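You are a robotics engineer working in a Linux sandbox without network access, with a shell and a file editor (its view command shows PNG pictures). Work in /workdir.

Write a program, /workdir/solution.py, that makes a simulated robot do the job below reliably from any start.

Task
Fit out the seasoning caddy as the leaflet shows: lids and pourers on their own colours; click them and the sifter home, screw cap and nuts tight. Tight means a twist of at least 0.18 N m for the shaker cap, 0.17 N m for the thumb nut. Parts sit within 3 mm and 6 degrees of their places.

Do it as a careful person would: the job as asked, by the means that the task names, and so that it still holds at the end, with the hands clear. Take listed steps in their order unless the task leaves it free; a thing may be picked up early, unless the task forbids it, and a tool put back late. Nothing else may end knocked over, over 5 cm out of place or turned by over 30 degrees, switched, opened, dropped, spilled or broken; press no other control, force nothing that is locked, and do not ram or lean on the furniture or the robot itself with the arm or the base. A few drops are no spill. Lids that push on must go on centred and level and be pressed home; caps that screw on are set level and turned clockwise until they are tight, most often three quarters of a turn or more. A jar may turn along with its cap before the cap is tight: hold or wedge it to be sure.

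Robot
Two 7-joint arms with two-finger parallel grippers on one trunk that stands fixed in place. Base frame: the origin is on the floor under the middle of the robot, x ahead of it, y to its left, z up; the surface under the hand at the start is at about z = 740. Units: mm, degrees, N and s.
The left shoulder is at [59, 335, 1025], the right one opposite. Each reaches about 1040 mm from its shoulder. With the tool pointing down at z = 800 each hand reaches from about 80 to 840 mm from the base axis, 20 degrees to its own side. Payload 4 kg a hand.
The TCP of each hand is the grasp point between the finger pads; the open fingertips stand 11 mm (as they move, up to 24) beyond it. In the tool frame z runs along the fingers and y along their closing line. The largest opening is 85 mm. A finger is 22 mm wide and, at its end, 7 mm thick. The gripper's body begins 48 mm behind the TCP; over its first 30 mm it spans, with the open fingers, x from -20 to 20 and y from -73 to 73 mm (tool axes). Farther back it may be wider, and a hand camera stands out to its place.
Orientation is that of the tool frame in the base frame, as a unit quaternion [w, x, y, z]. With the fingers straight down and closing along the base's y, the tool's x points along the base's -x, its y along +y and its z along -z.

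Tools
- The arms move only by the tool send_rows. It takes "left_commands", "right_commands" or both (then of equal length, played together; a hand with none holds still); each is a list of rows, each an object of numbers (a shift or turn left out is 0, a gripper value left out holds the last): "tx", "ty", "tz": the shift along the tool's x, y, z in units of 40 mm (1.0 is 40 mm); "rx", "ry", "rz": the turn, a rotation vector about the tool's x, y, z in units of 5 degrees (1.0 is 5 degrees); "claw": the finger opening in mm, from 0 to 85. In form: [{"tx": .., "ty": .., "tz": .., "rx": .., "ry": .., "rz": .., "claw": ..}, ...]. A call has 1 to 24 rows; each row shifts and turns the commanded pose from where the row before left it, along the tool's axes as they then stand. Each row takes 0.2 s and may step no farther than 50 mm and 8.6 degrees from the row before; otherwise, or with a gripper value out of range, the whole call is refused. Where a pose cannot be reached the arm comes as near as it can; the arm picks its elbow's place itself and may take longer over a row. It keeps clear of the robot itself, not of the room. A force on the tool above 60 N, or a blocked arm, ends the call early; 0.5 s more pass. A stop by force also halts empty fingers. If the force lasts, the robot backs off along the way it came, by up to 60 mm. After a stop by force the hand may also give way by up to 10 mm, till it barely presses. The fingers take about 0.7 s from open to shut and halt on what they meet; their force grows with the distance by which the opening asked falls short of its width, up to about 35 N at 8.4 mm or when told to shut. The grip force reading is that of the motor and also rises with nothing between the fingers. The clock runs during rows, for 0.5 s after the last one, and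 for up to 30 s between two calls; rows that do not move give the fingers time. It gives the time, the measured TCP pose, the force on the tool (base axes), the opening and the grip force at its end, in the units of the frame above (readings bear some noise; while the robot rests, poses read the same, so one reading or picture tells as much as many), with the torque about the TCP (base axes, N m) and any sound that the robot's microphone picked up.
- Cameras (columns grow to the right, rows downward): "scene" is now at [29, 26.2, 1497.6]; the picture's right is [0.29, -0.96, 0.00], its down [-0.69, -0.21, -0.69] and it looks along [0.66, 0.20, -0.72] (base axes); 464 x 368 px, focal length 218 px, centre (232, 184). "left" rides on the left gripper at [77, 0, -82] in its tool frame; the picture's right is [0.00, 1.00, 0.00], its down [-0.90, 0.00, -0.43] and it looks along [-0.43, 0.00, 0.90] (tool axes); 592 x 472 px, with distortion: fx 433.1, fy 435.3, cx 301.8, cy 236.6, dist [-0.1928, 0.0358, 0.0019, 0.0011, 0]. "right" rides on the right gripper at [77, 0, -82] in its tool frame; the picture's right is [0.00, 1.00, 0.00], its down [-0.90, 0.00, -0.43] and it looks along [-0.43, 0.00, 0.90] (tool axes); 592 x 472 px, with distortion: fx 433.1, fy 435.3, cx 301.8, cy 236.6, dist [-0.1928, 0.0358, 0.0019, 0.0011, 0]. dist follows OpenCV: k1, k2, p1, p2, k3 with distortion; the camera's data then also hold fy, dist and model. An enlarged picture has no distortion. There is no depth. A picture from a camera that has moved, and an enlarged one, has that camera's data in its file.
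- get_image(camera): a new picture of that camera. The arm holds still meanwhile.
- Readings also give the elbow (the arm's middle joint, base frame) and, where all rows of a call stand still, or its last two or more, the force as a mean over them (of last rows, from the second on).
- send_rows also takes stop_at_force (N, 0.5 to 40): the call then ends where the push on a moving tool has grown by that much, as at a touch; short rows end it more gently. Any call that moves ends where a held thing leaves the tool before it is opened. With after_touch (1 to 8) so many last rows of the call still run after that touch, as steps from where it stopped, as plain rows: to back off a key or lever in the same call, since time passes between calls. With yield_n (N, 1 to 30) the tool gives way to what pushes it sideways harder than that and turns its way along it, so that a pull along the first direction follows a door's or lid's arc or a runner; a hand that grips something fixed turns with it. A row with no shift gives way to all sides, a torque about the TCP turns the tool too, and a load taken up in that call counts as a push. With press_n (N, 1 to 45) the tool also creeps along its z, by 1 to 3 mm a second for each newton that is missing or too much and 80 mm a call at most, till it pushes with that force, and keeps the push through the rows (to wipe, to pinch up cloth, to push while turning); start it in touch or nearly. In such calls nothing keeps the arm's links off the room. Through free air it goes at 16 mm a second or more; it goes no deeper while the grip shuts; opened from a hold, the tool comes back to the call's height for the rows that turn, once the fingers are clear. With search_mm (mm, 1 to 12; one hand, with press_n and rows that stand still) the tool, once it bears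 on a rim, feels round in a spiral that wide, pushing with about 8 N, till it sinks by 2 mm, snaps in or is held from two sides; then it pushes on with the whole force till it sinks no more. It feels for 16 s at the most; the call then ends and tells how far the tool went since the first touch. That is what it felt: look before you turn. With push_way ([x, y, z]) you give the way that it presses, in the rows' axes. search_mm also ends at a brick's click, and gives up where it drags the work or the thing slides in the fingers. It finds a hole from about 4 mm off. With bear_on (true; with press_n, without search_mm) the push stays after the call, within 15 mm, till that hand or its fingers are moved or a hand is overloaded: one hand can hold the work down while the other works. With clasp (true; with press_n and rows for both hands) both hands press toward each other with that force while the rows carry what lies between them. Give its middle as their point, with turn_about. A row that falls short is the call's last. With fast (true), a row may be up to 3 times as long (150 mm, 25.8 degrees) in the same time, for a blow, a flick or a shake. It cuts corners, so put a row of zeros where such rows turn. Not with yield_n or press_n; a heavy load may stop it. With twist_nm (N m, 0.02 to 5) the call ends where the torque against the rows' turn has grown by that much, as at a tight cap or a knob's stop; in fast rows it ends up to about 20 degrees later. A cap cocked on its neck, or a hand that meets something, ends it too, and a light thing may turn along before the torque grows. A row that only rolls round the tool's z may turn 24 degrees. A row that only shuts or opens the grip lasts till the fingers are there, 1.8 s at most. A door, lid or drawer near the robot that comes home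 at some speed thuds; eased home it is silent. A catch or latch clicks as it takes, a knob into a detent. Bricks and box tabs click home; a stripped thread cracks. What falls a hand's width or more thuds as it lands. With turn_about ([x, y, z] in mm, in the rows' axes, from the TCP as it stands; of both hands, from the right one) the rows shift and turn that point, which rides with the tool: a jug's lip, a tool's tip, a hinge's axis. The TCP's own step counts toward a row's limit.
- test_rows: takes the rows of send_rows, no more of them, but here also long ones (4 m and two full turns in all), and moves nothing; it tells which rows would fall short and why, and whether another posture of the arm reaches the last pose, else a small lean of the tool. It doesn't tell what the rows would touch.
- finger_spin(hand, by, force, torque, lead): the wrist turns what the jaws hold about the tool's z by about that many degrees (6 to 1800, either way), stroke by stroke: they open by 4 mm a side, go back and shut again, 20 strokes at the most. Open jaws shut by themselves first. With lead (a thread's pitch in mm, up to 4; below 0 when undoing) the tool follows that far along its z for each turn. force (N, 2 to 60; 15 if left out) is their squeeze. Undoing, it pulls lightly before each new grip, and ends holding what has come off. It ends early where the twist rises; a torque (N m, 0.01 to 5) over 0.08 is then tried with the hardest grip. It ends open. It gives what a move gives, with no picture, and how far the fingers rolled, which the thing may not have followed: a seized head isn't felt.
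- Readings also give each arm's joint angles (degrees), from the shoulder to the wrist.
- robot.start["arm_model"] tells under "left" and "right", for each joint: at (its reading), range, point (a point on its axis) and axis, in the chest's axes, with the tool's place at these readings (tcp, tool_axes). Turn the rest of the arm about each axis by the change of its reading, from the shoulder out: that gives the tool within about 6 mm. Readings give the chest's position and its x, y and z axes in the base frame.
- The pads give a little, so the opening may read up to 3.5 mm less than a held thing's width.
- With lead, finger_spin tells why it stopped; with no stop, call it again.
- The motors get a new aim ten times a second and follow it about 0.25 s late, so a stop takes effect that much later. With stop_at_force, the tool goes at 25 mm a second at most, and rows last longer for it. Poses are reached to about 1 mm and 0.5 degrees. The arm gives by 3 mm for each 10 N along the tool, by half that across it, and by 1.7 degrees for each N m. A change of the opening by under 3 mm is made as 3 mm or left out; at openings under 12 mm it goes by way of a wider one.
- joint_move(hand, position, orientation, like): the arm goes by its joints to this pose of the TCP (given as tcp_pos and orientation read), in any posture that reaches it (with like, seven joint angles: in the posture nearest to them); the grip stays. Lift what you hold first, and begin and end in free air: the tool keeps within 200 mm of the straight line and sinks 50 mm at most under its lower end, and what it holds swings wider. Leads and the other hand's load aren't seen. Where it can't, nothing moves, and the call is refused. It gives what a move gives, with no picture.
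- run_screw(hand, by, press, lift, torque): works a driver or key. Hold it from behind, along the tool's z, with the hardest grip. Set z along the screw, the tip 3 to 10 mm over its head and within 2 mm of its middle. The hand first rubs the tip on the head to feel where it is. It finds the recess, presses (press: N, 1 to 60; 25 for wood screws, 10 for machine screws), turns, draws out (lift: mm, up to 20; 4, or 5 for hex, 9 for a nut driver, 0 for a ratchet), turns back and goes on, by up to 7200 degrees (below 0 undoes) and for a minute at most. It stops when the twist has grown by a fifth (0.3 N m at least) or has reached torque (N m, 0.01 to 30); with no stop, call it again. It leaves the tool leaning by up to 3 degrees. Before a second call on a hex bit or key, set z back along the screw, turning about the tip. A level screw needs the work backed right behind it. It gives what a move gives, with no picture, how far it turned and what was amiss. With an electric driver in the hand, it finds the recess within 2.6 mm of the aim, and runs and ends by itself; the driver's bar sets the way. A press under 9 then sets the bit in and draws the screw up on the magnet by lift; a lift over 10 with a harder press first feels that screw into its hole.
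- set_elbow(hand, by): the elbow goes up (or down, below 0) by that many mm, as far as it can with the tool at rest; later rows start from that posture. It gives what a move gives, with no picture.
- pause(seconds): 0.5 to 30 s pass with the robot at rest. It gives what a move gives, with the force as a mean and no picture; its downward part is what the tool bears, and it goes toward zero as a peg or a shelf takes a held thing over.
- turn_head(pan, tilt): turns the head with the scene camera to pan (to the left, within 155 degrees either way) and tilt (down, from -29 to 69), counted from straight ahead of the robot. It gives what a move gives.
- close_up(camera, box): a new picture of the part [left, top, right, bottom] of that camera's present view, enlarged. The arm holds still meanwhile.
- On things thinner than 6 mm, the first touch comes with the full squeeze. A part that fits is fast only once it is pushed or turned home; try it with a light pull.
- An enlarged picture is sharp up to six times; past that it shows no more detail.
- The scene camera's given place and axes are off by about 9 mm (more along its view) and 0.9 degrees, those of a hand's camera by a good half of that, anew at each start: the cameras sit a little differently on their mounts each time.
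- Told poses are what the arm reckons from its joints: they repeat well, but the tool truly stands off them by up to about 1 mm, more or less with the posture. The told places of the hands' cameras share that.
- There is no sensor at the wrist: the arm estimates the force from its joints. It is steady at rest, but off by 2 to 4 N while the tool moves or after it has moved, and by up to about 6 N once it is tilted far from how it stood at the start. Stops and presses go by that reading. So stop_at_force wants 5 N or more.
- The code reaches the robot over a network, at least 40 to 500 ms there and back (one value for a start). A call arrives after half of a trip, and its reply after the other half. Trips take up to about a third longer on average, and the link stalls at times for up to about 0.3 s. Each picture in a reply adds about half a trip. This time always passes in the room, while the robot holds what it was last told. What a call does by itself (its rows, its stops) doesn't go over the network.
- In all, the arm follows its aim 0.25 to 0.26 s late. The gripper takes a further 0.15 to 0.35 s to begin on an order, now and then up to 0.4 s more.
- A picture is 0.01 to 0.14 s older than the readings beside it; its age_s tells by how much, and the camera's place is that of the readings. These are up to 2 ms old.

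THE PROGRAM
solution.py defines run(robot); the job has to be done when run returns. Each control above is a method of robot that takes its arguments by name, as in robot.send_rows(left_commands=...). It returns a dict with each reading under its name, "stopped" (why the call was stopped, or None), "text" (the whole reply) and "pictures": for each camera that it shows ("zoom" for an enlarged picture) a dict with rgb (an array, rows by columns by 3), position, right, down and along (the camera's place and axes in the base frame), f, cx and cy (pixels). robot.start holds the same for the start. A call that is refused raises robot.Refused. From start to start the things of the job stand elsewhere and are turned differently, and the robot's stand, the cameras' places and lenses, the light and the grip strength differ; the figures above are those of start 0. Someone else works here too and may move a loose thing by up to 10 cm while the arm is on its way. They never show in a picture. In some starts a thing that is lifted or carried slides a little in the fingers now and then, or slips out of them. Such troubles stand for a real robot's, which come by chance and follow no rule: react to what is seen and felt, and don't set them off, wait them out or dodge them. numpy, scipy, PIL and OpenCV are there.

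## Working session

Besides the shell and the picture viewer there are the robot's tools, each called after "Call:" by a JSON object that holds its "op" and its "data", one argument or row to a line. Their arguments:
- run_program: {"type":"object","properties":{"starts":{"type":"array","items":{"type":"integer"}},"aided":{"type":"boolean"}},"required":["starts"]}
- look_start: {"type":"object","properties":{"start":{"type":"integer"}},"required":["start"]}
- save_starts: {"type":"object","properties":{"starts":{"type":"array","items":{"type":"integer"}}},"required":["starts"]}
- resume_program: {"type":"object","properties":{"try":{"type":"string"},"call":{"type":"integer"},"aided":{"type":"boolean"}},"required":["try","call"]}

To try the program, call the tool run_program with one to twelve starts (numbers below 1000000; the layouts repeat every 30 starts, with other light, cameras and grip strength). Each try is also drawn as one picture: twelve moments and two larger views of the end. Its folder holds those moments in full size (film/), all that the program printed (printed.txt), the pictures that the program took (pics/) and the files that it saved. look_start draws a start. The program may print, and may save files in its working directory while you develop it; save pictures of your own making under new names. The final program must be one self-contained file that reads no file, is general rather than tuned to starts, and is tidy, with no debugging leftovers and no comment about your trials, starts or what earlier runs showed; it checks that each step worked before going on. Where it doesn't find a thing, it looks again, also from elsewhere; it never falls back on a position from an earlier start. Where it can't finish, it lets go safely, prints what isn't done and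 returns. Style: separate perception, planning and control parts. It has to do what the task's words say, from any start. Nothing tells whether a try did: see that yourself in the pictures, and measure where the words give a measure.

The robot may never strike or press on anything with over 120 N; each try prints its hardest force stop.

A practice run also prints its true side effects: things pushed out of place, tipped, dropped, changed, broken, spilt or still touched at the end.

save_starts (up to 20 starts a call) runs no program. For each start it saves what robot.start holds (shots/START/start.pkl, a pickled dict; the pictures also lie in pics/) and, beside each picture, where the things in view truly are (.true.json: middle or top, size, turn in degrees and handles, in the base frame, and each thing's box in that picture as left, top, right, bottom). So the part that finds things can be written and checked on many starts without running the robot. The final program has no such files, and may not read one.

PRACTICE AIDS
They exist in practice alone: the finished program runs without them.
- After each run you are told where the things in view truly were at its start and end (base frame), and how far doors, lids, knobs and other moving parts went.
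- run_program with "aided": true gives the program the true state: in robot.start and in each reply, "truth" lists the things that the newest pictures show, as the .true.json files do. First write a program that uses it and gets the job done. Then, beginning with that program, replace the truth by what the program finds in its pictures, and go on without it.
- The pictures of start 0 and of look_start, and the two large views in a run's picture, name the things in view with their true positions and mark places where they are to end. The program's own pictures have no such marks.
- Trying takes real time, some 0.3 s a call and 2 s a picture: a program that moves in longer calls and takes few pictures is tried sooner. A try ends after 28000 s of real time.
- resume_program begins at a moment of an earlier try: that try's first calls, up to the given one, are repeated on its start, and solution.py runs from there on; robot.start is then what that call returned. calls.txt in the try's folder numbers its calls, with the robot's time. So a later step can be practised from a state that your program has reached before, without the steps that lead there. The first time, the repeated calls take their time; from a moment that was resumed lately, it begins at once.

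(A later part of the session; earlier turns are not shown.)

```bash
cd /workdir; cat src/d_plan.py
```

```text
# ====================================================================== planning: the arms' ways

DOWN = np.diag([-1.0, 1.0, -1.0])
SHOULDER = {'left': np.array([59.0, 335.0, 1025.0]), 'right': np.array([59.0, -335.0, 1025.0])}
UPPER_ARM, FOREARM, WRIST = 421.0, 315.0, 309.0        # the last from the wrist to the TCP
FOLDED = 262.0                                         # how near the wrist may come to the shoulder
SAG = 12.0                                             # room for a load to sink in the fingers
OTHER = {'left': 'right', 'right': 'left'}


def pointing(yaw, lean=0.0):
    """Tool axes: down, turned by yaw, and leaning so that the camera comes on top."""
    return rotation(Z * yaw) @ rotation(Y * lean) @ DOWN


def bearing(side, position):
    return heading(position[:2] - SHOULDER[side][:2])


def nearest_side(position):
    return min(SHOULDER, key=lambda side: np.linalg.norm(SHOULDER[side][:2] - position[:2]))


def easy_yaw(side, position):
    """The tool's yaw at which the arm's last joint is halfway between its stops."""
    return bearing(side, position) + (165 if side == 'left' else -165)


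def coordinates(side, pose):
    """A tool pose as its position, its yaw (counted between the last joint's stops) and its tilt's x and y."""
    tilt = swing(-Z, pose[:3, 2])
    yaw = heading((rotation(tilt).T @ pose[:3, :3] @ DOWN)[:, 0])
    return np.array([*pose[:3, 3], nearest_angle(yaw, easy_yaw(side, pose[:3, 3])), *tilt[:2]])


def pose_at(six):
    return frame(six[:3], rotation((*six[4:], 0)) @ pointing(six[3]))


def awkwardness(side, pose):
    """How far the arm's last joint is from its middle."""
    return abs(coordinates(side, pose)[3] - easy_yaw(side, pose[:3, 3]))


def span_of(side, pose):
    """The way from the shoulder to the wrist."""
    return pose[:3, 3] - WRIST * pose[:3, 2] - SHOULDER[side]


def forearm(span):
    """The way from the elbow to the wrist, with the elbow up."""
    length = np.linalg.norm(span)
    along = min((UPPER_ARM ** 2 - FOREARM ** 2 + length ** 2) / (2 * length), UPPER_ARM)
    return span - along * unit(span) - np.sqrt(UPPER_ARM ** 2 - along ** 2) * unit(Z - span * span[2] / length ** 2)


def wrist_pitch(side, pose):
    """How far the tool is bent down from the forearm's line. Near zero the wrist may flip over."""
    span = span_of(side, pose)
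    outward = unit(span * (1, 1, 0))
    return np.subtract(*(heading((-way[2], way @ outward)) for way in (forearm(span), pose[:3, 2])))


def reaches(side, pose):
    """Whether an arm gets to a pose with some room left in its joints."""
    span = span_of(side, pose)
    return (280 < np.linalg.norm(span) < 712 and angle_between(forearm(span), pose[:3, 2]) < 108
            and awkwardness(side, pose) < 150)


def can_work_at(side, pose):
    """Whether a hand can come to a pose along its fingers, and lift something from there."""
    return all(reaches(side, at) for at in (pose, backed_off(pose, 70), shifted(pose, Z * 90)))


def paced(waypoints, step, turn_step):
    """Coordinates at an even pace through waypoints, without the first."""
    change = np.diff(waypoints, axis=0)
    turn = np.abs(change[:, 3]) + np.linalg.norm(change[:, 4:], axis=1)
    time = np.cumsum([0, *np.maximum(np.linalg.norm(change[:, :3], axis=1) / step, turn / turn_step) + 1e-9])
    ticks = np.linspace(0, time[-1], max(int(np.ceil(time[-1] - 1e-6)), 1) + 1)[1:]
    return np.stack([np.interp(ticks, time, column) for column in np.transpose(waypoints)], 1)


def path(side, poses, step, turn_step=8.0):
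    """Poses along straight moves through the given ones, without the first; they skirt the shoulder."""
    waypoints = [coordinates(side, pose) for pose in poses]
    way = paced(waypoints, step, turn_step)
    spans = np.array([span_of(side, pose_at(six)) for six in way])
    lack = np.maximum(FOLDED - np.linalg.norm(spans, axis=1, keepdims=True), 0)
    if lack.any():
        way[:, :3] += lack * unit(spans)
        way = paced([waypoints[0], *way], step, turn_step)
    return [pose_at(six) for six in way]


def backed_off(pose, by):
    return shifted(pose, -by * pose[:3, 2])


def parking(side):
    spot = np.array([430.0, 540.0 if side == 'left' else -400.0, TABLE + 270])
    return frame(spot, pointing(bearing(side, spot) + 180, 10))


def camera_toward(point, distance, axes):
    """The hand's pose with these axes from which its camera looks at a point."""
    return frame(point - axes @ (CAMERA[:3, 3] + distance * CAMERA[:3, 2]), axes)


def camera_over(side, spot, height):
    """The hand's pose from which its camera looks down on a spot: straight, unless that is out of reach."""
    poses = [camera_toward(np.array([spot[0], spot[1], TABLE]), height, pointing(bearing(side, spot) + 180, lean))
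             for lean in (25.5, 33, 40, 50)]
    return next((pose for pose in poses if reaches(side, pose)), poses[-1])


def obstacle_points(things):
    return np.vstack([np.zeros((0, 3))] + [apply(thing.pose, thing.model.cloud) for thing in things])


def clearance(boxes, pose, points):
    """The gap between boxes that ride with a pose and the points; gaps over 20 count as 20."""
    local = apply(inverse(pose), points)
    close = ((local > boxes[:, 0].min(0) - 20) & (local < boxes[:, 1].max(0) + 20)).all(1)
    return min(gap_to_boxes(boxes, local[close]), 20.0)


def lift_needed(boxes, pose, points, margin=14.0):
    """How far boxes that ride with a pose have to rise to pass over the points and the table."""
    corners = apply(pose, corners_of(boxes))
    under = ((points > corners.min(0) - 2 * margin) & (points < corners.max(0) + 2 * margin))[:, :2].all(1)
    enter, leave = spans_in_boxes(boxes, apply(inverse(pose), points[under]), -pose[None, 2, :3], margin)
    return max(leave[leave > enter].max(initial=-np.inf), TABLE + margin - corners[:, 2].min())


class Ground:
    """The part of the table that the things were found on, as a grid."""

    PITCH = 15.0

    def __init__(self, things):
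        places = np.array([thing.position[:2] for thing in things])
        self.low, self.high = places.min(0) - (10, 90), places.max(0) + (0, 90)
        self.nodes = np.stack(np.meshgrid(*map(np.arange, self.low, self.high, [self.PITCH] * 2)), -1).reshape(-1, 2)
        self.links = KDTree(self.nodes).sparse_distance_matrix(KDTree(self.nodes), 1.5 * self.PITCH).tocsr()

    def contains(self, points, margin):
        return bool(((points[..., :2] > self.low - margin) & (points[..., :2] < self.high + margin)).all())

    def may_bear(self, spot):
        """Whether a thing may have rolled to a spot without leaving the table."""
        return bool(((spot[:2] > self.low - 100) & (spot[:2] < self.high + (190, 100))).all())

    def room(self, points):
        """For each node the distance to the nearest thing."""
        return KDTree(points[:, :2]).query(self.nodes)[0]

    def track(self, start, goal, points):
        """A way between two spots that passes over free table where it can, and keeps off the front edge."""
        cost = 1 + np.clip(40 - self.room(points), 0, 30) / 6 + np.clip(self.low[0] + 40 - self.nodes[:, 0], 0, 40) / 15
        first, node = KDTree(self.nodes).query([start, goal])[1]
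        before = csgraph.dijkstra(self.links.multiply(cost), indices=first, return_predecessors=True)[1]
        track = [goal]
        while node != first and before[node] != first:
            node = before[node]
            track.append(self.nodes[node])
        track = np.array([start, *reversed(track)])
        for _ in range(4):
            track[1:-1] = (track[:-2] + track[1:-1] + track[2:]) / 3
        return track

    def free_spots(self, points, near, reach):
        """Roomy places, apart from each other and not far from `near`. reach: how far from which shoulder at most."""
        worth = np.minimum(self.room(points), 100) - np.linalg.norm(self.nodes - near[:2], axis=1) / 12
        worth[self.nodes[:, 0] < self.low[0] + 40] = -np.inf
        for side, most in reach.items():
            worth[np.linalg.norm(self.nodes - SHOULDER[side][:2], axis=1) > most] = -np.inf
        spots = []
        while len(spots) < 6 and np.isfinite(worth.max()):
            spots.append(np.array([*self.nodes[worth.argmax()], TABLE]))
            worth[np.linalg.norm(self.nodes - spots[-1][:2], axis=1) < 70] = -np.inf
        return spots


def route(side, start, goal, bodies, points, track=None):
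    """Poses that lead a hand over everything, from straight above the start to straight above the goal.

    bodies: the hand and its load, each as boxes and their pose in the tool frame.
    track: a way across the table for the last of the bodies, along which it stays low.
    """
    ends = np.array([coordinates(side, start), coordinates(side, goal)])
    if track is None:
        way = np.vstack([ends[:1], paced(ends, 15, 8)])
    else:
        done = np.cumsum([0, *np.linalg.norm(np.diff(track, axis=0), axis=1) + 1e-6])
        share = np.linspace(0, 1, max(len(track), len(paced(ends, 15, 8)) + 1))
        way = ends[0] + share[:, None] * (ends[1] - ends[0])
        on_track = np.stack([np.interp(share, done / done[-1], column) for column in track.T], 1)
        way[:, :2] += on_track - np.array([(pose_at(six) @ bodies[-1][1])[:2, 3] for six in way])
    least = way[:, 2] + [max(lift_needed(boxes, pose_at(six) @ at, points) for boxes, at in bodies) for six in way]
    least = np.maximum(least, way[:, 2]) if track is None else least + SAG
    least[[0, -1]] = np.maximum(least[[0, -1]], ends[:, 2])
    apart = np.abs(np.subtract.outer(*[np.arange(len(way))] * 2))
    way[:, 2] = (least - 12 * np.maximum(apart - 2, 0)).max(1)
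    return [pose_at(six) for six in way]


def viewpoints(side, spot, distance, things, count=5):
    """Poses from which a hand's camera sees a spot from sides that differ as much as they can."""
    points, hand = obstacle_points(things), gripper_model(85)
    poses = [camera_toward(spot, distance, pointing(bearing(side, spot) + 180 + yaw, lean))
             for lean in (25.5, 52, 0, 40) for yaw in (0, -35, 35, -65, 65, -100, 100)]
    poses = [pose for pose in poses
             if reaches(side, pose) and wrist_pitch(side, pose) > 12 and lift_needed(hand, pose, points) < 0]
    sights = [(pose @ CAMERA)[:3, 3] - spot for pose in poses]
    blocked = [hidden(spot + sight, spot[None] + 25 * unit(sight), things)[0] for sight in sights]
    picked = [0] if poses else []
    while len(picked) < min(count, len(poses)):
        apart = [min(angle_between(sight, sights[index]) for index in picked) for sight in sights]
        picked.append(int(np.argmax(np.where(blocked, 0.2, 1) * apart)))
    return sorted((poses[index] for index in picked), key=lambda pose: coordinates(side, pose)[3])


# ====================================================================== planning: grips

# the hand, the tool's pose in the part's frame, the part's width there, the opening to come with,
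# and how much less than the width the opening may read once the fingers are shut
GIVE = 3.5
Grasp = namedtuple('Grasp', 'side pose width opening give', defaults=(GIVE,))

# for each model: its width between the pads, and the least height of the fingertips over its foot
GRIPS = {POT: (56, 45), CRUET: (54, 45), SHAKER: (54, 45), POURER: (25.4, 8.5), LID: (18, 12.5), SIFTER: (43, 6),
         CAP: (51.4, 9), NUT: (24.4, 7), LONG_DIVIDER: (6, 22), SHORT_DIVIDER: (6, 22), HANDLE: (22, 99)}

# for each round model: the heights at which it can be pinched across, and its width there
WAISTS = {POT: ((20, 56), (34, 56), (48, 56)), CRUET: ((22, 54), (36, 54), (50, 54), (85, 24)),
          SHAKER: ((22, 54), (36, 54), (52, 54), (74, 43)), POURER: ((14, 25.4),), LID: ((19.6, 18), (8, 56)),
          SIFTER: ((9, 43),), CAP: ((11, 51.4),), NUT: ((8, 24.4),)}


def usual_grasps(model, lean):
    """The tool's poses, in an upright part's frame, for a grip from above with that lean."""
    width, lowest = GRIPS[model]
    if model is HANDLE:
        ways = [rotation(X * lean * sign) @ DOWN for sign in (1, -1)]
        return [frame(Z * GRIP_HEIGHT - axes[:, 2] * (fingertip(width) - 14), axes) for axes in ways]
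    ways = [pointing(0, lean * sign) for sign in ((1,) if isinstance(model, Lathe) else (1, -1))]
    spot = Z * (lowest + 12 * np.cos(np.radians(lean)) + 11 * np.sin(np.radians(lean))) - X * 22 * (model is SHORT_DIVIDER)
    return [frame(spot - axes[:, 2] * (fingertip(width) - 12), axes) for axes in ways]


def plan_transfer(thing, goal, points, sides, leans):
    """The most upright and roomy way to take a standing thing to its goal.

    Returns the grasp and the goal, turned about its own axis to suit, or None if there is no way.
    """
    width = GRIPS[thing.model][0]
    yaws = [standing((0, 0, 0), yaw) for yaw in range(0, 360, 10 if isinstance(thing.model, Lathe) else 180)]

    def room(side, pose, margin):
        if not all(reaches(side, shifted(pose, Z * up)) for up in (0, 150 if thing.model is HANDLE else 100)):
            return -99
        near = points[(np.linalg.norm(points[:, :2] - pose[:2, 3], axis=1) < 160) & (points[:, 2] > pose[2, 3] - 45)]
        return min(clearance(gripper_model(width + margin), pose, near), 10) - awkwardness(side, pose) / 60

    best, best_worth = None, -np.inf
    for lean, side in itertools.product(leans, sides):
        if best_worth > 13 - lean / 3:
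            break
        for grasp in usual_grasps(thing.model, lean):
            at_pick, at_place = ([room(side, pose @ yaw @ grasp, margin) for yaw in yaws]
                                 for pose, margin in ((thing.pose, 16), (goal, 10)))
            least = min(max(at_pick), max(at_place))
            worth = least + 0.2 * (max(at_pick) + max(at_place)) - lean / 3
            if least > -2 and worth > best_worth:
                pick, place = yaws[np.argmax(at_pick)], yaws[np.argmax(at_place)]
                best, best_worth = (Grasp(side, pick @ grasp, width, width + 16), goal @ place @ inverse(pick)), worth
    return best


def plan_hold(jar, points):
    """The right hand's pose for holding a jar from the side, under its cap and over the dividers."""
    def worth(pose):
        poses = [backed_off(pose, back) for back in (0, 20, 45, 70)]
        if not all(reaches('right', at) for at in poses):
            return -99
        gaps = [clearance(gripper_model(66), at, points) for at in poses]
        return min(gaps) + 0.1 * min(gaps[2:]) + angle_between(-Z, pose[:3, 2]) / 10

    ways = [pointing(yaw, lean) for yaw in range(190, 280, 5) for lean in (70, 75, 80)]
    best = max((frame(jar.position + Z * 60 - axes[:, 2] * 9, axes) for axes in ways), key=worth)
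    return best if worth(best) > 7 else None


def plan_upright(spot, opening, points):
    """The left hand's upright pose at a spot that has the most room."""
    poses = [frame(spot, pointing(bearing('left', spot) + turn)) for turn in range(90, 271, 10)]
    return max(poses, key=lambda pose: min(clearance(gripper_model(opening), pose, points), 10)
               - awkwardness('left', pose) / 100)


def slotting(model):
    """A divider's way into its slot, in stages, as poses in the frame of its goal.

    One end goes in first and feels for its wall, so that the other is sure to clear its own.
    On its way down each end sways from side to side, to find the gap between its ribs.
    """
    def pose(along, first_height, second_height, first_sway, second_sway):
        turn = np.array([0, second_height - first_height, first_sway - second_sway]) / np.ptp(model.cloud[:, 0])
        return frame((along, (first_sway + second_sway) / 2, (first_height + second_height) / 2), rotation(np.degrees(turn)))

    stages, before = [], None
    for *place, sways, swings in ((-2.5, 41, 51, (0, 0), 1), (-2.5, 22, 32, (2.5, 0), 15), (1.8, 22, 32, (0, 0), 1),
                                  (3.3, 22, 22, (0, 2.5), 9), (2.9, 3, 3, (0, 0), 1), (2.9, -0.5, -0.5, (0, 0), 1)):
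        between = np.linspace(before or place, place, swings + 1)[1:-1]
        stages.append([*(pose(*at, *np.multiply(sways, (-1) ** k)) for k, at in enumerate(between)), pose(*place, 0, 0)])
        before = place
    return stages


def pinches(model):
    """Where a part can be pinched, each as a point, the closing line and the width there."""
    if isinstance(model, Lathe):
        ends = [(way * 16 + Z * 32, Z * sign, 64) for way in circle(12) for sign in (1, -1)] if model is POT else []
        return ends + [(Z * height, way, width) for height, width in WAISTS[model] for way in circle(24)]
    if model is HANDLE:
        legs = [((111.5 * end, 0, 60), X * sign, 18) for end, sign in SIDES]
        return legs + [(Z * GRIP_HEIGHT, way, 22) for way in np.roll(circle(24), 1, axis=1)]
    places = (-80, -56, -18, 0, 18, 56, 80) if model is LONG_DIVIDER else (-58, -40, -18, 18, 40, 58)
    return [pinch for x in places for sign in (1, -1)
            for pinch in (((x, 0, 10), Y * sign, 6), ((x, 0, 32), Y * sign, 6), ((x, 0, 21), Z * sign, 42))]


Rescue = namedtuple('Rescue', 'pick rest meeting taker', defaults=(None, None))


class RescuePlanner:
    """Finds ways to stand a fallen thing up on free table, or to bring it a step closer to that.

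    A Rescue has the grasp to pick it by and the pose to leave it in. Where one hand can't turn it
    far enough, it also has the thing's pose at which the hands meet, and the grasp of the second.
    play: by how much the fingers come wider than the thing.
    """

    def __init__(self, thing, points, ground, play):
        self.thing, self.model, self.points, self.ground, self.play = thing, thing.model, points, ground, play
        taken = np.vstack([points, obstacle_points([thing] if thing.is_upright else [])])
        reach = {'left': 740 if isinstance(self.model, Lathe) and self.model is not NUT else 660}
        self.spots = {side: ground.free_spots(taken, thing.position, {side: 700, **reach}) for side in SHOULDER}
        give = 16.5 if self.model is HANDLE else GIVE          # its legs feel thinner than they look
        self.grasps, worth = [], []
        turns = Rotation.from_rotvec(np.outer(range(0, 360, 15), Y), degrees=True).as_matrix()
        for point, closing, width in pinches(self.model):
            across = unit(np.cross(closing, np.eye(3)[np.argmin(np.abs(closing) + (0, 2e-3, 1e-3 if self.model is HANDLE else -1e-3))]))
            off_centre = np.linalg.norm(point - bounds(self.model).mean(0))
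            for axes, bite in itertools.product(np.stack([across, closing, np.cross(across, closing)], 1) @ turns, (2, 6, 11)):
                pose = frame(point - axes[:, 2] * (fingertip(width) - bite), axes)
                self.grasps.append(Grasp(None, pose, width, width + play, give))
                worth.append(bite / 2 - off_centre / 12)
        self.poses, self.worth = np.array([grasp.pose for grasp in self.grasps]), np.array(worth)
        outlines = {width: corners_of(self.sweep(width)) for width in {grasp.width for grasp in self.grasps}}
        self.outlines = np.array([outlines[grasp.width] for grasp in self.grasps])
        self.upright = self.ease(shifted(self.poses, Z * TABLE))
        self.standing_rest, self.can_pick = functools.cache(self.standing_rest), functools.cache(self.can_pick)

    def sweep(self, width):
        """The hand's boxes while it shuts on something of that width."""
        return np.vstack([gripper_model(width + 1)[4:], gripper_model(width + self.play)])

    def ease(self, tools):
        """For each grasp, at these tool poses: the higher, the more upright; -inf where the table is in the way."""
        lowest = np.einsum('nkj,nj->nk', self.outlines, tools[:, 2, :3]).min(1) + tools[:, 2, 3]
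        lean = np.degrees(np.arccos(np.clip(-tools[:, 2, 2], -1, 1)))
        return np.where((lowest > TABLE + 0.5) & (lean < 72), -(lean / 25) ** 2 - 3 * np.abs(tools[:, 2, 1]), -np.inf)

    def is_clear(self, grasp, pose, points):
        """Whether the hand can come to a grasp of the thing at that pose, and shut, without meeting the points."""
        tool, least = pose @ grasp.pose, self.play / 3 - 3.5
        return clearance(self.sweep(grasp.width), tool, points) > least and all(
            clearance(gripper_model(grasp.opening), backed_off(tool, back), points) > least for back in (15, 35, 60))

    def fits(self, grasp):
        """Whether a grasp touches the thing with the pads alone."""
        return clearance(gripper_model(grasp.width + 2), grasp.pose, self.model.cloud) > 0.3 and all(
            clearance(gripper_model(grasp.opening), backed_off(grasp.pose, back), self.model.cloud) > 1 for back in (8, 20, 40))

    def can_pick(self, index):
        return self.fits(self.grasps[index]) and self.is_clear(self.grasps[index], self.thing.pose, self.points)

    def ranked(self, ease):
        order = np.argsort(-(self.worth + ease))
        return order[np.isfinite(ease[order])]

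    def picks(self, ease):
        """The grasps that the thing can be picked by, in the order of their worth with that ease."""
        first = nearest_side(self.thing.position)
        for index in self.ranked(self.ease(self.thing.pose @ self.poses) + ease):
            for side in (first, OTHER[first]):
                if can_work_at(side, self.thing.pose @ self.poses[index]) and self.can_pick(index):
                    yield index, self.grasps[index]._replace(side=side)

    def rest(self, index, side, attitudes):
        """A pose on a free spot, in the first of the attitudes that suits, that a hand can leave the thing in."""
        grasp, body = self.grasps[index], bounds(self.model)[None]
        for axes, spot in itertools.product(attitudes, self.spots[side]):
            axes = rotation(Z * bearing(side, spot)) @ axes
            pose = frame(spot - (axes @ body[0].mean(0)) * (1, 1, 0) - Z * (self.model.cloud @ axes[2]).min(), axes)
            if (can_work_at(side, pose @ grasp.pose) and self.ground.contains(apply(pose, corners_of(body)), 25)
                    and clearance(body, pose, self.points) > 15 and self.is_clear(grasp, pose, self.points)):
                return pose
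        return None

    def standing_rest(self, index, side):
        """A place to stand the thing up in, with the last joint near its middle if that can be."""
        spot = np.array([600, SHOULDER[side][1], TABLE])
        yaws = sorted(range(0, 360, 20), key=lambda yaw: awkwardness(side, standing(spot, yaw) @ self.poses[index]))
        return self.rest(index, side, [rotation(Z * yaw) for yaw in yaws])

    def stand_up(self):
        for index, grasp in itertools.islice(self.picks(self.upright), 40):
            rest = self.standing_rest(index, grasp.side)
            if rest is not None:
                yield Rescue(grasp, rest)

    def lay_down(self):
        """Ways to lay the thing on its side, with its top toward the shoulder as far as that can be."""
        ups = unit(-self.poses[:, :3, 2] * ((1, 1, 0) if isinstance(self.model, Lathe) else Y) + 1e-6 * Y)
        lying = np.stack([np.tile(-Z, (len(ups), 1)), np.cross(ups, -Z), ups], 1)
        tools = self.poses.copy()
        tools[:, :3] = lying @ self.poses[:, :3]
        tools[:, 2, 3] += TABLE + self.model.cloud[:, 1].max()
        for yaws in ((0, -25, 25), (-60, 60, -100, 100, -140, 140, 180)):
            for index, grasp in itertools.islice(self.picks(self.ease(tools)), 30):
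                rest = self.rest(index, grasp.side, [rotation(Z * yaw) @ lying[index] for yaw in yaws])
                if rest is not None:
                    yield Rescue(grasp, rest)

    def hand_over(self):
        from_above = np.where(self.poses[:, 2, 2] < -0.95, self.upright, -np.inf)
        takers = [index for index in self.ranked(from_above)[:80] if self.fits(self.grasps[index])]
        for _, grasp in itertools.islice(self.picks(0), 30):
            giver = apply(grasp.pose, np.vstack([box_points(corners, 7) for corners in self.sweep(grasp.width)]))
            for index in takers:
                taker = self.grasps[index]._replace(side=OTHER[grasp.side])
                if all(clearance(self.sweep(taker.width), backed_off(taker.pose, back), giver) > 6 for back in (0, 25, 60)):
                    meeting, rest = self.meeting(grasp, taker), self.standing_rest(index, taker.side)
                    if meeting is not None and rest is not None:
                        yield Rescue(grasp, rest, meeting, taker)
                        break

    def meeting(self, *grasps):
        """The thing's pose in the air at which both hands reach their grasps, each from its own side."""
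        left, right = (grasp.pose for grasp in sorted(grasps, key=lambda grasp: grasp.side))
        level = frame(axes=rotation(swing(right[:3, 2] - left[:3, 2], Y))) @ frame(-bounds(self.model).mean(0))
        options = []
        for roll in range(0, 360, 15):
            pose = frame((540, 0, TABLE + 200), rotation(Y * roll)) @ level
            tools = [(grasp.side, backed_off(pose @ grasp.pose, back)) for grasp in grasps for back in (0, 70)]
            if all(tool[2, 2] < 0.1 and reaches(side, tool) for side, tool in tools):
                options.append((max(awkwardness(side, tool) + 200 * tool[2, 2] for side, tool in tools), pose, tools))
        if not options:
            return None
        _, pose, tools = min(options, key=lambda option: option[0])
        bodies = [(gripper_model(85), tool) for _, tool in tools] + [(bounds(self.model)[None], pose)]
        return shifted(pose, Z * max(lift_needed(*body, self.points, 30) for body in bodies))

    def plans(self):
        """A few plans of each kind, the simplest kind first."""
        kinds = [self.stand_up, self.lay_down, self.hand_over]
        if self.model in (LID, SIFTER, LONG_DIVIDER, SHORT_DIVIDER):
            kinds = [self.stand_up, self.hand_over, self.lay_down]
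        for kind in kinds:
            yield from itertools.islice(kind(), 6)
```

```bash
cd /workdir; cat src/e_ctrl.py; sed -n 270,282p src/f_job.py; cat dev/build.py
```

```text
# ====================================================================== control

class Trouble(Exception):
    """A step didn't go as planned."""


def rows_along(poses):
    """The rows that lead from the first of the poses through the others.

    The robot takes a row's shift to the nearest 0.1 mm, so each row makes up for what the last one lost.
    """
    rows, reached = [], poses[0]
    for pose in poses[1:]:
        step = inverse(reached) @ pose
        six = np.hstack([step[:3, 3].round(1), rotation_vector(step[:3, :3]).round(2)])
        rows.append(dict(zip(('tx', 'ty', 'tz', 'rx', 'ry', 'rz'), map(float, six / (40, 40, 40, 5, 5, 5)))))
        reached = reached @ offset(six)
    return rows


class Link:
    """Passes calls to the robot, and keeps its latest readings and the sounds that it has heard."""

    def __init__(self, robot):
        self.robot, self.readings, self.sounds = robot, dict(robot.start), []

    def call(self, control, **arguments):
        try:
            reply = getattr(self.robot, control)(**arguments)
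        except self.robot.Refused as refusal:
            raise Trouble(f'the robot refused a call: {refusal}') from refusal
        self.readings.update(reply)
        for row in reply['text'].splitlines():
            if row.startswith('heard'):
                self.sounds += re.findall('snap|pop|crack|thud', row)
        return reply


class Hand:
    """One arm with its gripper and camera. It keeps track of the pose that the arm was last sent to."""

    def __init__(self, link, side):
        self.link, self.side = link, side
        self.aim, self.aim_is_sure = self.pose, True
        self.mount = np.zeros(6)           # how the camera really sits, against CAMERA
        self.camera_shift = np.zeros(3)    # what its given place adds to the arm's readings
        self.load = None                   # the thing in the fingers
        self.grasp = self.grip = None      # how it was taken, and its pose in the tool frame as best known
        self.origin = None                 # a pose that it can be put back in

    def read(self, name):
        return np.array(self.link.readings[f'{self.side}_{name}'], float)

    @property
    def pose(self):
        return frame(self.read('tcp_pos'), Rotation.from_quat(np.roll(self.read('orientation'), -1)).as_matrix())

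    @property
    def opening(self):
        return float(self.read('opening'))

    @property
    def is_flipped(self):
        """Whether the wrist has flipped over, which leaves its joints little room."""
        return self.read('joint angles')[5] < 0 and wrist_pitch(self.side, self.pose) > 20

    def is_at(self, pose, within):
        """Whether the hand is so many mm, and half as many degrees, from a pose at most."""
        miss = inverse(pose) @ self.pose
        return max(np.linalg.norm(miss[:3, 3]), 2 * np.linalg.norm(rotation_vector(miss[:3, :3]))) < within

    def holds(self, grasp):
        return grasp.width - grasp.give < self.opening < grasp.width + 2.5

    def check_load(self):
        if not self.holds(self.grasp):
            raise Trouble(f'the {self.load.name} has left the fingers')

    def take_on(self, thing, grasp, grip, origin):
        self.load, self.grasp, self.grip, self.origin = thing, grasp, grip, origin

    def bodies(self, opening):
        """The hand and its load, each as boxes and their pose in the tool frame."""
        load = [(bounds(self.load.model)[None], self.grip)] if self.load else []
        return [(gripper_model(opening), np.eye(4)), *load]

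    def can_follow(self, poses):
        """Asks the robot whether the arm would get through these poses."""
        rows = rows_along([self.aim, *path(self.side, [self.aim, *poses], 160, 40)])
        try:
            return 'every row is in reach' in self.link.call('test_rows', **{f'{self.side}_commands': rows})['text']
        except Trouble:
            return False

    def send(self, rows, **options):
        """Plays rows, in as many calls as it takes. Returns why they were stopped, if they were."""
        for first in range(0, len(rows), 24):
            reply = self.link.call('send_rows', **{f'{self.side}_commands': rows[first:first + 24]}, **options)
            if reply['stopped'] or 'out of reach' in reply['text']:
                break
        return reply['stopped']

    def move(self, goal, step=40.0, turn_step=8.0, via=(), claw=None, touching=False, **options):
        """Goes to a pose, straight or through others. Returns why the move was stopped, if it was."""
        way = path(self.side, [self.aim, *via, goal], step, turn_step)
        rows, goal = rows_along([self.aim, *way]), way[-1]
        if claw is not None:
            rows[0]['claw'] = float(claw)
        stopped = self.send(rows, **options)
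        error = np.hstack([self.pose[:3, 3] - goal[:3, 3], rotation_vector(self.pose[:3, :3] @ goal[:3, :3].T)])
        if stopped:
            self.resync()
        elif touching:
            self.aim = goal
        else:
            error *= 0.3 if self.aim_is_sure and np.linalg.norm(error) < 2.5 else 1
            self.aim, self.aim_is_sure = frame(goal[:3, 3] + error[:3], rotation(error[3:]) @ goal[:3, :3]), True
        return stopped

    def resync(self):
        self.aim, self.aim_is_sure = self.pose, False

    def glide(self, goal, step=40.0, **options):
        """A move that nothing may stop."""
        self.complain(self.move(goal, step, **options))

    def complain(self, stopped):
        """Fingers that slip round a cap or nut stop a move as if they had lost a load; that does no harm."""
        if stopped and (self.load or 'left the tool' not in stopped):
            raise Trouble(f'the {self.side} hand was {stopped.split(";")[0]}')

    def go(self, goal, step=40.0, **options):
        """A move through free air, which has to arrive."""
        for _ in range(2):
            self.glide(goal, step, **options)
            if self.is_at(goal, 2.5):
                return
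        if not self.is_at(goal, 8):
            raise Trouble(f'the {self.side} hand fell short of its goal')

    def unfold(self, goal):
        """Rises clear of the things, and swings to a pose with the arm in its usual posture."""
        self.move(shifted(self.aim, Z * max(goal[2, 3] - self.aim[2, 3], 0)), 25)
        turn = np.roll(Rotation.from_matrix(goal[:3, :3]).as_quat(), 1)
        reply = self.link.call('joint_move', hand=self.side, position=goal[:3, 3].tolist(), orientation=turn.tolist(),
                               like=[0, 10, 0, 100, 0, 50, 0])
        self.resync()
        self.complain(reply['stopped'])

    def claw(self, opening):
        self.send([{'claw': float(np.clip(opening, 0, 85))}])

    def ratchet(self, axis, angle, shut, opened):
        """One clockwise stroke about the plumb line through `axis`: shut, turn, open and come back."""
        arc = [shifted(turned(self.aim, -Z * angle * k, axis), -Z * k) for k in np.linspace(0, 1, 6)]
        rows = rows_along([*arc, *arc[-2::-1]])
        stopped = self.send([{'claw': shut}, *rows[:5], {'claw': opened}, *rows[5:]])
        if stopped:
            self.resync()
            self.complain(stopped)
            self.claw(opened)
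            self.go(arc[0], 4)

    def wind_up(self, axis, angle, shut, opened, feeler):
        """A slow clockwise stroke and back, in which the fingers may slip. Returns the highest twist.

        feeler: the hand whose torque tells it. Single readings scatter, so neighbours are averaged.
        """
        start, readings = self.aim, []
        for claw, shares in ((shut, np.linspace(0.1, 1, 9)), (opened, np.linspace(0.8, 0, 5))):
            self.claw(claw)
            for share in shares:
                self.glide(turned(start, -Z * angle * share, axis), touching=True)
                readings.append(feeler.twist_about(axis) * (1 if feeler is self else -1))
            note('  force', self.read('grip_force'), np.array(readings[-len(shares):]))
        return np.convolve(readings[:9], (0.5, 0.5), 'valid').max() - np.mean(readings[9:])

    def pressing(self, touch, depth):
        """The pose to aim at for a push straight down: under load the arm gives way outward, too."""
        inward = unit((SHOULDER[self.side] - touch[:3, 3]) * (1, 1, 0))
        return shifted(touch, depth * (0.24 * inward - Z))

    def twist_about(self, point):
        """The torque on this hand about the plumb line through a point, in N m."""
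        return float((self.read('moment') + np.cross(self.read('tcp_pos') - point, self.read('force')) / 1000)[2])

    def look(self):
        picture = self.link.call('get_image', camera=self.side)['pictures'][self.side]
        return View(picture, shifted(tool_of(picture), -self.camera_shift), self.opening, self.mount)


        return False

    def bring(self, hand, goal, target, entry):
        """Carries the held thing to `entry` mm over its goal, which rides with the target. Returns the goal."""
        local = inverse(target.pose) @ goal
        for is_last in (False, True):
            outlook = shifted(backed_off(target.pose @ local @ inverse(hand.grip), 60 + entry / 2), Z * entry / 2)
            lift = max(lift_needed(boxes, outlook @ at, self.obstacles(), 4) for boxes, at in hand.bodies(hand.opening))
            self.travel(hand, shifted(outlook, Z * max(lift, 0)))
            hand.check_load()
            if self.refresh(target, hand.look(), 4.0 if target is self.tray else 2.0, 0.3) or is_last:
                break
            self.refresh(target, self.check_tray())
import sys,glob,re
# build.py [stop=N] [resume=run:step] [exp=file] | final
a=dict(x.split('=') if '=' in x else (x,1) for x in sys.argv[1:])
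src=''.join(open(f).read() for f in sorted(glob.glob('/workdir/src/[a-f]_*.py')))
if 'final' in a:
    import ast
    t=ast.parse(src); L=src.split('\n'); drop=set()
    for n in ast.walk(t):
        if isinstance(n,ast.Expr) and isinstance(n.value,ast.Call) and getattr(n.value.func,'id','') in('note','checkpoint'): drop|=set(range(n.lineno-1,n.end_lineno))
    src='\n'.join(l for i,l in enumerate(L) if i not in drop).rstrip()+'\n'
else:
    r=a.get('resume'); src+=open('/workdir/dev/hooks.py').read()
    src+='STOP=%d\nRESUME=%r\n'%(int(a.get('stop',99)),r and (r.split(':')[0],int(r.split(':')[1])))
    if 'exp' in a: src+=open(a['exp']).read()
compile(src,'s','exec'); open('/workdir/solution.py','w').write(src)
```

```bash
cd /workdir; cat src/a_geom.py src/b_models.py
```

```text
"""Fits out the seasoning caddy: dividers, jars, their closures, the handle and its nuts.

Sections: geometry, models of the parts, perception, planning, control, and the job itself.
Lengths are in mm, angles in degrees; a pose is a 4 x 4 matrix.
"""
import functools
import itertools
import re
from collections import Counter, namedtuple

import cv2
import numpy as np
from scipy.sparse import csgraph
from scipy.spatial import ConvexHull, KDTree
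from scipy.spatial.transform import Rotation

TABLE = 740.0
X, Y, Z = np.eye(3)


# ====================================================================== geometry

def rotation(vector):
    return Rotation.from_rotvec(np.asarray(vector, float), degrees=True).as_matrix()


def rotation_vector(matrix):
    return Rotation.from_matrix(matrix).as_rotvec(degrees=True)


def frame(position=(0, 0, 0), axes=np.eye(3)):
    pose = np.eye(4)
    pose[:3, :3], pose[:3, 3] = axes, position
    return pose


def offset(six):
    """The pose made of a shift and a rotation vector."""
    return frame(six[:3], rotation(six[3:]))


def standing(position, yaw=0.0):
    return frame(position, rotation(Z * yaw))


def shifted(pose, by):
    moved = pose.copy()
    moved[..., :3, 3] += by
    return moved


def turned(pose, vector, pivot):
    """The pose after a turn about a point, both given in the base frame."""
    turn = rotation(vector)
    return frame(pivot + turn @ (pose[:3, 3] - pivot), turn @ pose[:3, :3])


def inverse(pose):
    return frame(-pose[:3, 3] @ pose[:3, :3], pose[:3, :3].T)


def apply(pose, points):
    return points @ pose[:3, :3].T + pose[:3, 3]


def unit(v):
    return v / (np.linalg.norm(v, axis=-1, keepdims=True) + 1e-12)


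def heading(v):
    return float(np.degrees(np.arctan2(v[1], v[0])))


def angle_between(a, b):
    return float(np.degrees(np.arccos(np.clip(unit(a) @ unit(b), -1, 1))))


def swing(a, b):
    """The rotation vector of the least turn that takes one direction to another."""
    return unit(np.cross(a, b + 1e-6 * X)) * angle_between(a, b)


def nearest_angle(angle, to, period=360):
    return to + (angle - to + period / 2) % period - period / 2


def circle(count, start=0.0):
    a = np.radians(start) + np.arange(count) * 2 * np.pi / count
    return np.stack([np.cos(a), np.sin(a), 0 * a], 1)


def line(a, b, spacing):
    a, b = np.array(a, float), np.array(b, float)
    count = max(2, round(np.linalg.norm(b - a) / spacing))
    return a + ((np.arange(count) + 0.5) / count)[:, None] * (b - a)


def box(xs, ys, zs):
    """An upright box as its lowest and its highest corner."""
    return np.sort(np.array([xs, ys, zs], float).T, axis=0)


def corners_of(boxes):
    return np.array([corner for low_high in boxes for corner in itertools.product(*low_high.T)])


def box_points(corners, spacing=4.0):
    """Points that cover the faces of a box."""
    grid = np.stack(np.meshgrid(*[np.linspace(a, b, int((b - a) / spacing) + 2) for a, b in corners.T]), -1)
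    grid = grid.reshape(-1, 3)
    return grid[((grid == corners[0]) | (grid == corners[1])).any(1)]


def spans_in_boxes(boxes, points, rays, margin):
    """Where rays that start at the points enter and leave each box, in multiples of the ray."""
    rays = np.where(np.abs(rays) < 1e-9, 1e-9, rays)[:, None]
    t0, t1 = (boxes[:, 0] - margin - points[:, None]) / rays, (boxes[:, 1] + margin - points[:, None]) / rays
    return np.minimum(t0, t1).max(2), np.maximum(t0, t1).min(2)


def cut_by_boxes(boxes, points, eye, margin):
    """Which sight lines, from the points to the eye, pass through one of the boxes."""
    enter, leave = spans_in_boxes(boxes, points, eye - points, margin)
    return ((leave > np.maximum(enter, 0)) & (enter < 1)).any(1)


def gap_to_boxes(boxes, points):
    """The least distance from the points to the boxes; below zero where one lies inside."""
    beyond = np.maximum(boxes[:, 0] - points[:, None], points[:, None] - boxes[:, 1])
    return float((np.linalg.norm(np.maximum(beyond, 0), axis=2) + np.minimum(beyond.max(2), 0)).min(initial=99))


# ====================================================================== models of the parts
# A model gives its visible edges (contour), tells which sight lines it cuts (hides), and holds
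# points of its surface (cloud) and of the piece that has its colour (patch). Its lumps are
# sets of points whose convex hulls together make up that piece.

class Lathe:
    """A round part, given by its (radius, height) profile from the foot outward, up and back in."""

    def __init__(self, profile):
        self.profile = np.array(profile, float)
        step = unit(np.diff(self.profile, axis=0))
        normal = np.stack([step[:, 1], -step[:, 0]], 1)
        self.outward = unit(np.vstack([normal[:1], normal[:-1] + normal[1:], normal[-1:]]))
        self.radius, self.height = self.profile.max(0)
        rings = np.vstack([self.profile, *(line(a, b, 5) for a, b in zip(self.profile, self.profile[1:]))])
        self.cloud = np.vstack([circle(int(r * 1.5) + 1) * r + Z * z for r, z in rings])
        self.patch = self.cloud
        self.lumps = [np.vstack([circle(14) * r + Z * z for r, z in ends])
                      for ends in zip(self.profile, self.profile[1:]) if ends[1][1] - ends[0][1] > 2.2]

    def contour(self, eye):
        around = circle(int(np.clip(self.radius * 3, 24, 64)), heading(eye))
        points, tangents, probes = [], [], []
        for (r, z), (dr, dz) in zip(self.profile[1:-1], self.outward[1:-1]):
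            points.append(around * r + Z * z)
            tangents.append(np.cross(Z, around))
            probes.append(points[-1] + 0.3 * (around * dr + Z * dz))
        for (r0, z0), (r1, z1) in zip(self.profile, self.profile[1:]):
            if z1 - z0 < 3:
                continue
            cosine = (r0 + (r1 - r0) / (z1 - z0) * (eye[2] - z0)) / (np.hypot(*eye[:2]) + 1e-9)
            for side in (1, -1) if abs(cosine) < 1 else ():
                out = circle(1, heading(eye) + side * np.degrees(np.arccos(cosine)))[0]
                points.append(line(out * r0 + Z * z0, out * r1 + Z * z1, 3))
                tangents.append(np.tile(unit(points[-1][1] - points[-1][0]), (len(points[-1]), 1)))
                probes.append(points[-1] + 0.3 * out)
        seen = ~self.hides(np.vstack(probes), eye, 0)
        return np.vstack(points)[seen], np.vstack(tangents)[seen]

    def hides(self, points, eye, margin):
        profile = self.profile + self.outward * margin
        (r0, z0), (dr, dz) = profile[:-1].T, np.diff(profile, axis=0).T
        ray = eye - points
        rise = np.where(np.abs(ray[:, 2:]) < 1e-3, 1e-3, ray[:, 2:])
        t0, dt = (z0 - points[:, 2:]) / rise, dz / rise
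        start = points[:, None, :2] + t0[..., None] * ray[:, None, :2]
        drift = dt[..., None] * ray[:, None, :2]
        a = (drift ** 2).sum(-1) - dr ** 2 + 1e-9
        b = (start * drift).sum(-1) - r0 * dr
        root = b * b - a * ((start ** 2).sum(-1) - r0 ** 2)
        cut = False
        for sign in (1, -1):
            u = (sign * np.sqrt(np.abs(root)) - b) / a
            t = t0 + u * dt
            cut = cut | ((root > 0) & (u >= 0) & (u <= 1) & (t > 0) & (t < 1))
        return cut.any(1)


class Solid:
    """A part made of boxes and posed round pieces.

    An edge is (from, to, normal of one face, normal of the other, radius of its rounding).
    """

    def __init__(self, boxes, edges=(), rounds=(), patch=None, lumps=None, spacing=4.0):
        self.boxes, self.rounds = np.array(boxes), rounds
        rows = [np.hstack([p, unit(np.subtract(b, a)), n1, n2, bevel])
                for a, b, n1, n2, bevel in edges for p in line(a, b, spacing)]
        self.edges = np.array(rows).reshape(-1, 13)
        self.cloud = np.vstack([box_points(b, max(spacing, 4)) for b in boxes] + [apply(at, r.cloud) for r, at in rounds])
        self.patch = self.cloud if patch is None else patch
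        self.lumps = lumps or [corners_of([b]) for b in boxes]

    def contour(self, eye):
        points, tangents, n1, n2, bevel = np.split(self.edges, [3, 6, 9, 12], axis=1)
        centre = points - bevel * (n1 + n2)
        a1, a2 = (((eye - centre) * n).sum(1, keepdims=True) for n in (n1, n2))
        points = centre + bevel * unit(np.where((a1 > 0) & (a2 > 0), n1 + n2, np.abs(a2) * n1 + np.abs(a1) * n2))
        facing = ((a1 > 0) | (a2 > 0))[:, 0]
        points, tangents = [points[facing]], [tangents[facing]]
        for piece, at in self.rounds:
            p, t = piece.contour(apply(inverse(at), eye))
            points.append(apply(at, p))
            tangents.append(t @ at[:3, :3].T)
        points, tangents = np.vstack(points), np.vstack(tangents)
        seen = ~self.hides(points, eye, -0.5)
        return points[seen], tangents[seen]

    def hides(self, points, eye, margin):
        cut = cut_by_boxes(self.boxes, points, eye, margin)
        for piece, at in self.rounds if margin > 0 else ():
            back = inverse(at)
            cut |= piece.hides(apply(back, points), apply(back, eye), margin)
        return cut


class Assembly:
    """Models that are joined, each with its pose."""

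    def __init__(self, pieces):
        self.pieces = pieces

    def contour(self, eye):
        edges = []
        for model, at in self.pieces:
            points, tangents = model.contour(apply(inverse(at), eye))
            points, seen = apply(at, points), np.ones(len(points), bool)
            for other, back in [(other, inverse(pose)) for other, pose in self.pieces if pose is not at]:
                seen &= ~other.hides(apply(back, points), apply(back, eye), 0.8)
            edges.append(np.hstack([points, tangents @ at[:3, :3].T])[seen])
        return np.hsplit(np.vstack(edges), 2)


SIDES = list(itertools.product((1, -1), repeat=2))
FLOOR, WALL = 6.0, 34.0                    # heights in the tray
CELL_X, CELL_Y, STUD_X = 72.0, 36.5, 150.0
DIVIDER_HEIGHT, RACK_FLOOR, GRIP_HEIGHT = 42.0, 6.0, 112.0


def tray_model():
    """x runs along the tray; the brass plate, which marks the front, lies toward -y."""
    boxes, edges = [box((-113, 113), (-78, 78), (0, FLOOR))], []
    for s in (1, -1):
        boxes += [box((-113, 113), (70 * s, 78 * s), (0, WALL)), box((105 * s, 113 * s), (-78, 78), (0, WALL)),
                  box((113 * s, 166 * s), (-16, 16), (21, WALL))]
        edges += [((166 * s, -14, WALL), (166 * s, 14, WALL), Z, X * s, 1.2),
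                  ((166 * s, -14, 21), (166 * s, 14, 21), -Z, X * s, 1.2)]
    for s, t in SIDES:
        edges += [((35 * t * (s < 0), 78 * s, WALL), (113 * t, 78 * s, WALL), Z, Y * s, 0.8),
                  ((45 * t, 70 * s, WALL), (105 * t, 70 * s, WALL), Z, -Y * s, 0.8),
                  ((113 * s, 16 * t, WALL), (113 * s, 78 * t, WALL), Z, X * s, 0.8),
                  ((105 * s, 10 * t, WALL), (105 * s, 70 * t, WALL), Z, -X * s, 0.8),
                  ((113 * s, 16 * t, WALL), (164 * s, 16 * t, WALL), Z, Y * t, 1.2),
                  ((113 * s, 16 * t, 21), (164 * s, 16 * t, 21), -Z, Y * t, 1.2),
                  ((113 * s, 78 * t, 2), (113 * s, 78 * t, 32), X * s, Y * t, 0.8),
                  ((35 * t, 78 * s, 0), (113 * t, 78 * s, 0), -Z, Y * s, 0.8),
                  ((113 * s, 16 * t, 0), (113 * s, 78 * t, 0), -Z, X * s, 0.8)]
    stud = Lathe([(0, WALL), (3, WALL), (3, 47), (2.2, 48), (0, 48)])
    return Solid(boxes, edges, [(stud, frame(X * STUD_X * s)) for s in (1, -1)],
                 patch=box_points(box((-113, 113), (-78, 78), (0, WALL))))


def divider_model(length, slots, slots_up):
    half, top = length / 2, DIVIDER_HEIGHT
    ends = [-half, *(x + 3.5 * s for x in slots for s in (-1, 1)), half]
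    boxes = [box((-half, half), (-3, 3), (0, top / 2) if slots_up else (top / 2, top))]
    edges = []
    for a, b in zip(ends[::2], ends[1::2]):
        boxes.append(box((a, b), (-3, 3), (0, top)))
        for s in (1, -1):
            edges += [((a + 2, 3 * s, top), (b - 2, 3 * s, top), Z, Y * s, 0.4),
                      ((a + 2, 3 * s, 0), (b - 2, 3 * s, 0), -Z, Y * s, 0.4)]
    for x, way in zip(ends, itertools.cycle((-1, 1))):
        low, high = (1, top - 1) if abs(x) == half else (top / 2, top - 3) if slots_up else (1, top / 2)
        edges += [((x, 3 * s, low), (x, 3 * s, high), X * way, Y * s, 0.4) for s in (1, -1)]
        if abs(x) == half or slots_up:
            edges += [((x, -2, top), (x, 2, top), Z, X * way, 0.4)] * 4
    return Solid(boxes, edges, patch=box_points(box((-half, half), (-3, 3), (top - 1, top))), spacing=3.0)


def handle_model():
    grip = Lathe([(0, -45), (10, -45), (11, -44), (11, 44), (10, 45), (0, 45)])
    grip_at = frame(Z * GRIP_HEIGHT, rotation(Y * 90))
    hole = Lathe([(0, 2.9), (3.8, 3), (0, 3.1)])
    boxes, edges = [], []
    for s in (1, -1):
        boxes += [box((108.5 * s, 163 * s), (-14, 14), (0, 3)), box((102.5 * s, 120.5 * s), (-1.5, 1.5), (3, 108)),
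                  box((45 * s, 108 * s), (-1.5, 1.5), (103, 121))]
        edges += [((163 * s, -14, 3), (163 * s, 14, 3), Z, X * s, 0), ((163 * s, -14, 0), (163 * s, 14, 0), -Z, X * s, 0),
                  ((108.5 * s, -14, 3), (108.5 * s, 14, 3), Z, -X * s, 0)]
    for s, t in SIDES:
        y = 1.5 * t
        edges += [((108.5 * s, 14 * t, 3), (163 * s, 14 * t, 3), Z, Y * t, 0),
                  ((108.5 * s, 14 * t, 0), (163 * s, 14 * t, 0), -Z, Y * t, 0),
                  ((102.5 * s, y, 5), (102.5 * s, y, 90), -X * s, Y * t, 0),
                  ((120.5 * s, y, 5), (120.5 * s, y, 90), X * s, Y * t, 0),
                  ((50 * s, y, 121), (93 * s, y, 121), Z, Y * t, 0), ((50 * s, y, 103), (93 * s, y, 103), -Z, Y * t, 0)]
    rounds = [(grip, grip_at)] + [(hole, frame(X * STUD_X * s)) for s in (1, -1)]
    return Solid(boxes, edges, rounds, patch=apply(grip_at, grip.cloud), lumps=[apply(grip_at, grip.lumps[0])])


def gripper_model(opening):
    """The hand as boxes in its tool frame: body, wrist and camera first, then the fingers."""
    tip, half = fingertip(opening), opening / 2
    boxes = [box((-20, 20), (-45, 45), (-85, -48)), box((-40, 40), (-40, 40), (-150, -85)),
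             box((-47, 47), (-47, 47), (-330, -150)), box((40, 102), (-25, 25), (-110, -65))]
    for s in (1, -1):
        boxes += [box((-11, 11), (half * s, (half + 9) * s), (tip - 14, tip)),
                  box((-11, 11), (half * s, (half + 15) * s), (tip - 38, tip - 14)),
                  box((-14, 14), (half * s, (half + 24) * s), (tip - 46, tip - 38)),
                  box((-20, 20), (max(half - 8, 0) * s, max(half + 32, 45) * s), (-80, tip - 46))]
    return np.array(boxes)


def bounds(model):
    return np.array([model.cloud.min(0), model.cloud.max(0)])


def fingertip(opening):
    """How far the fingertips stand beyond the TCP."""
    return float(np.sqrt(57.5 ** 2 - (opening / 2 - 5.7) ** 2) - 33)


TRAY, HANDLE = tray_model(), handle_model()
RACK = Solid([box((45 * s, 59 * s), (-61, 61), (0, 22)) for s in (1, -1)] + [box((-45, 45), (15, 27), (0, 7))])
PLATE = Solid([box((-33, 33), (-79, -70), (0, WALL))])
LEAFLET = Solid([box((135, 145), (-100, 330), (0, 250))], spacing=10.0)     # it stands behind the handle
LEAFLET.cloud = np.vstack([LEAFLET.cloud, LEAFLET.cloud - 50 * X])          # and the hands leave it room
LONG_DIVIDER, SHORT_DIVIDER = divider_model(209, (-36, 36), True), divider_model(139, (0,), False)
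POT = Lathe([(0, 0), (26.6, 0), (28, 2), (28, 64), (26, 64), (25, 62.8), (25, 4), (0, 4)])
CRUET = Lathe([(0, 0), (25.5, 0), (27, 2), (27, 62), (23.4, 71.5), (12, 80), (12, 90), (9.3, 90), (8.2, 88.8),
               (8.2, 60), (0, 60)])
SHAKER = Lathe([(0, 0), (25.5, 0), (27, 2), (27, 65), (25.5, 67), (21.5, 67), (21.5, 80), (19.6, 80), (18.8, 78.8),
                (18.8, 4), (0, 4)])
POURER = Lathe([(0, 0), (6.4, 0), (8, 1.6), (8, 8), (12.7, 8), (12.7, 19), (11.5, 20.3), (5, 20.3), (3, 30), (0, 30)])
LID = Lathe([(0, 0), (22.5, 0), (24.7, 3), (24.7, 6.7), (28, 6.7), (28, 9), (26, 11), (7, 11), (7, 15.3), (9, 15.3),
             (9, 24), (7.5, 25.5), (0, 25.5)])
SIFTER = Lathe([(0, 0), (16.3, 0), (18.6, 2.4), (18.6, 7), (21.5, 7), (21.5, 10.5), (20.5, 11.3), (0, 11.3)])
CAP = Lathe([(0, 19), (22.5, 19), (22.5, 0), (25.7, 0), (25.7, 20.4), (24.6, 21.6), (0, 21.6)])
NUT = Lathe([(0, 12), (3.4, 12), (3.4, 0), (12.2, 0), (12.2, 14.7), (11, 16), (0, 16)])


class Thing:
    """One part on the table: its model, its colour and its last known pose."""

    def __init__(self, name, model, colour):
        self.name, self.model, self.colour, self.pose = name, model, colour, None
        self.base = TABLE + (RACK_FLOOR if colour == 'bamboo' else 0)      # the height that it stands at
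        self.is_lost = False
        self.carrier, self.riders = None, []                               # what it is fitted to, and the reverse

    @property
    def position(self):
        return self.pose[:3, 3]

    @property
    def middle(self):
        return apply(self.pose, bounds(self.model).mean(0))

    @property
    def is_upright(self):
        return self.pose[2, 2] > 0.9999

    def joined(self):
        """The riders that can't shift on this thing."""
        return [rider for rider in self.riders if self.model is not TRAY or rider.colour == 'bamboo']

    def move_to(self, pose):
        for rider in self.riders:
            rider.move_to(pose @ inverse(self.pose) @ rider.pose)
        self.pose = pose

    def mount_on(self, carrier):
        self.carrier = carrier
        carrier.riders.append(self)

    def unmount(self):
        if self.carrier:
            self.carrier.riders.remove(self)
        self.carrier = None
```

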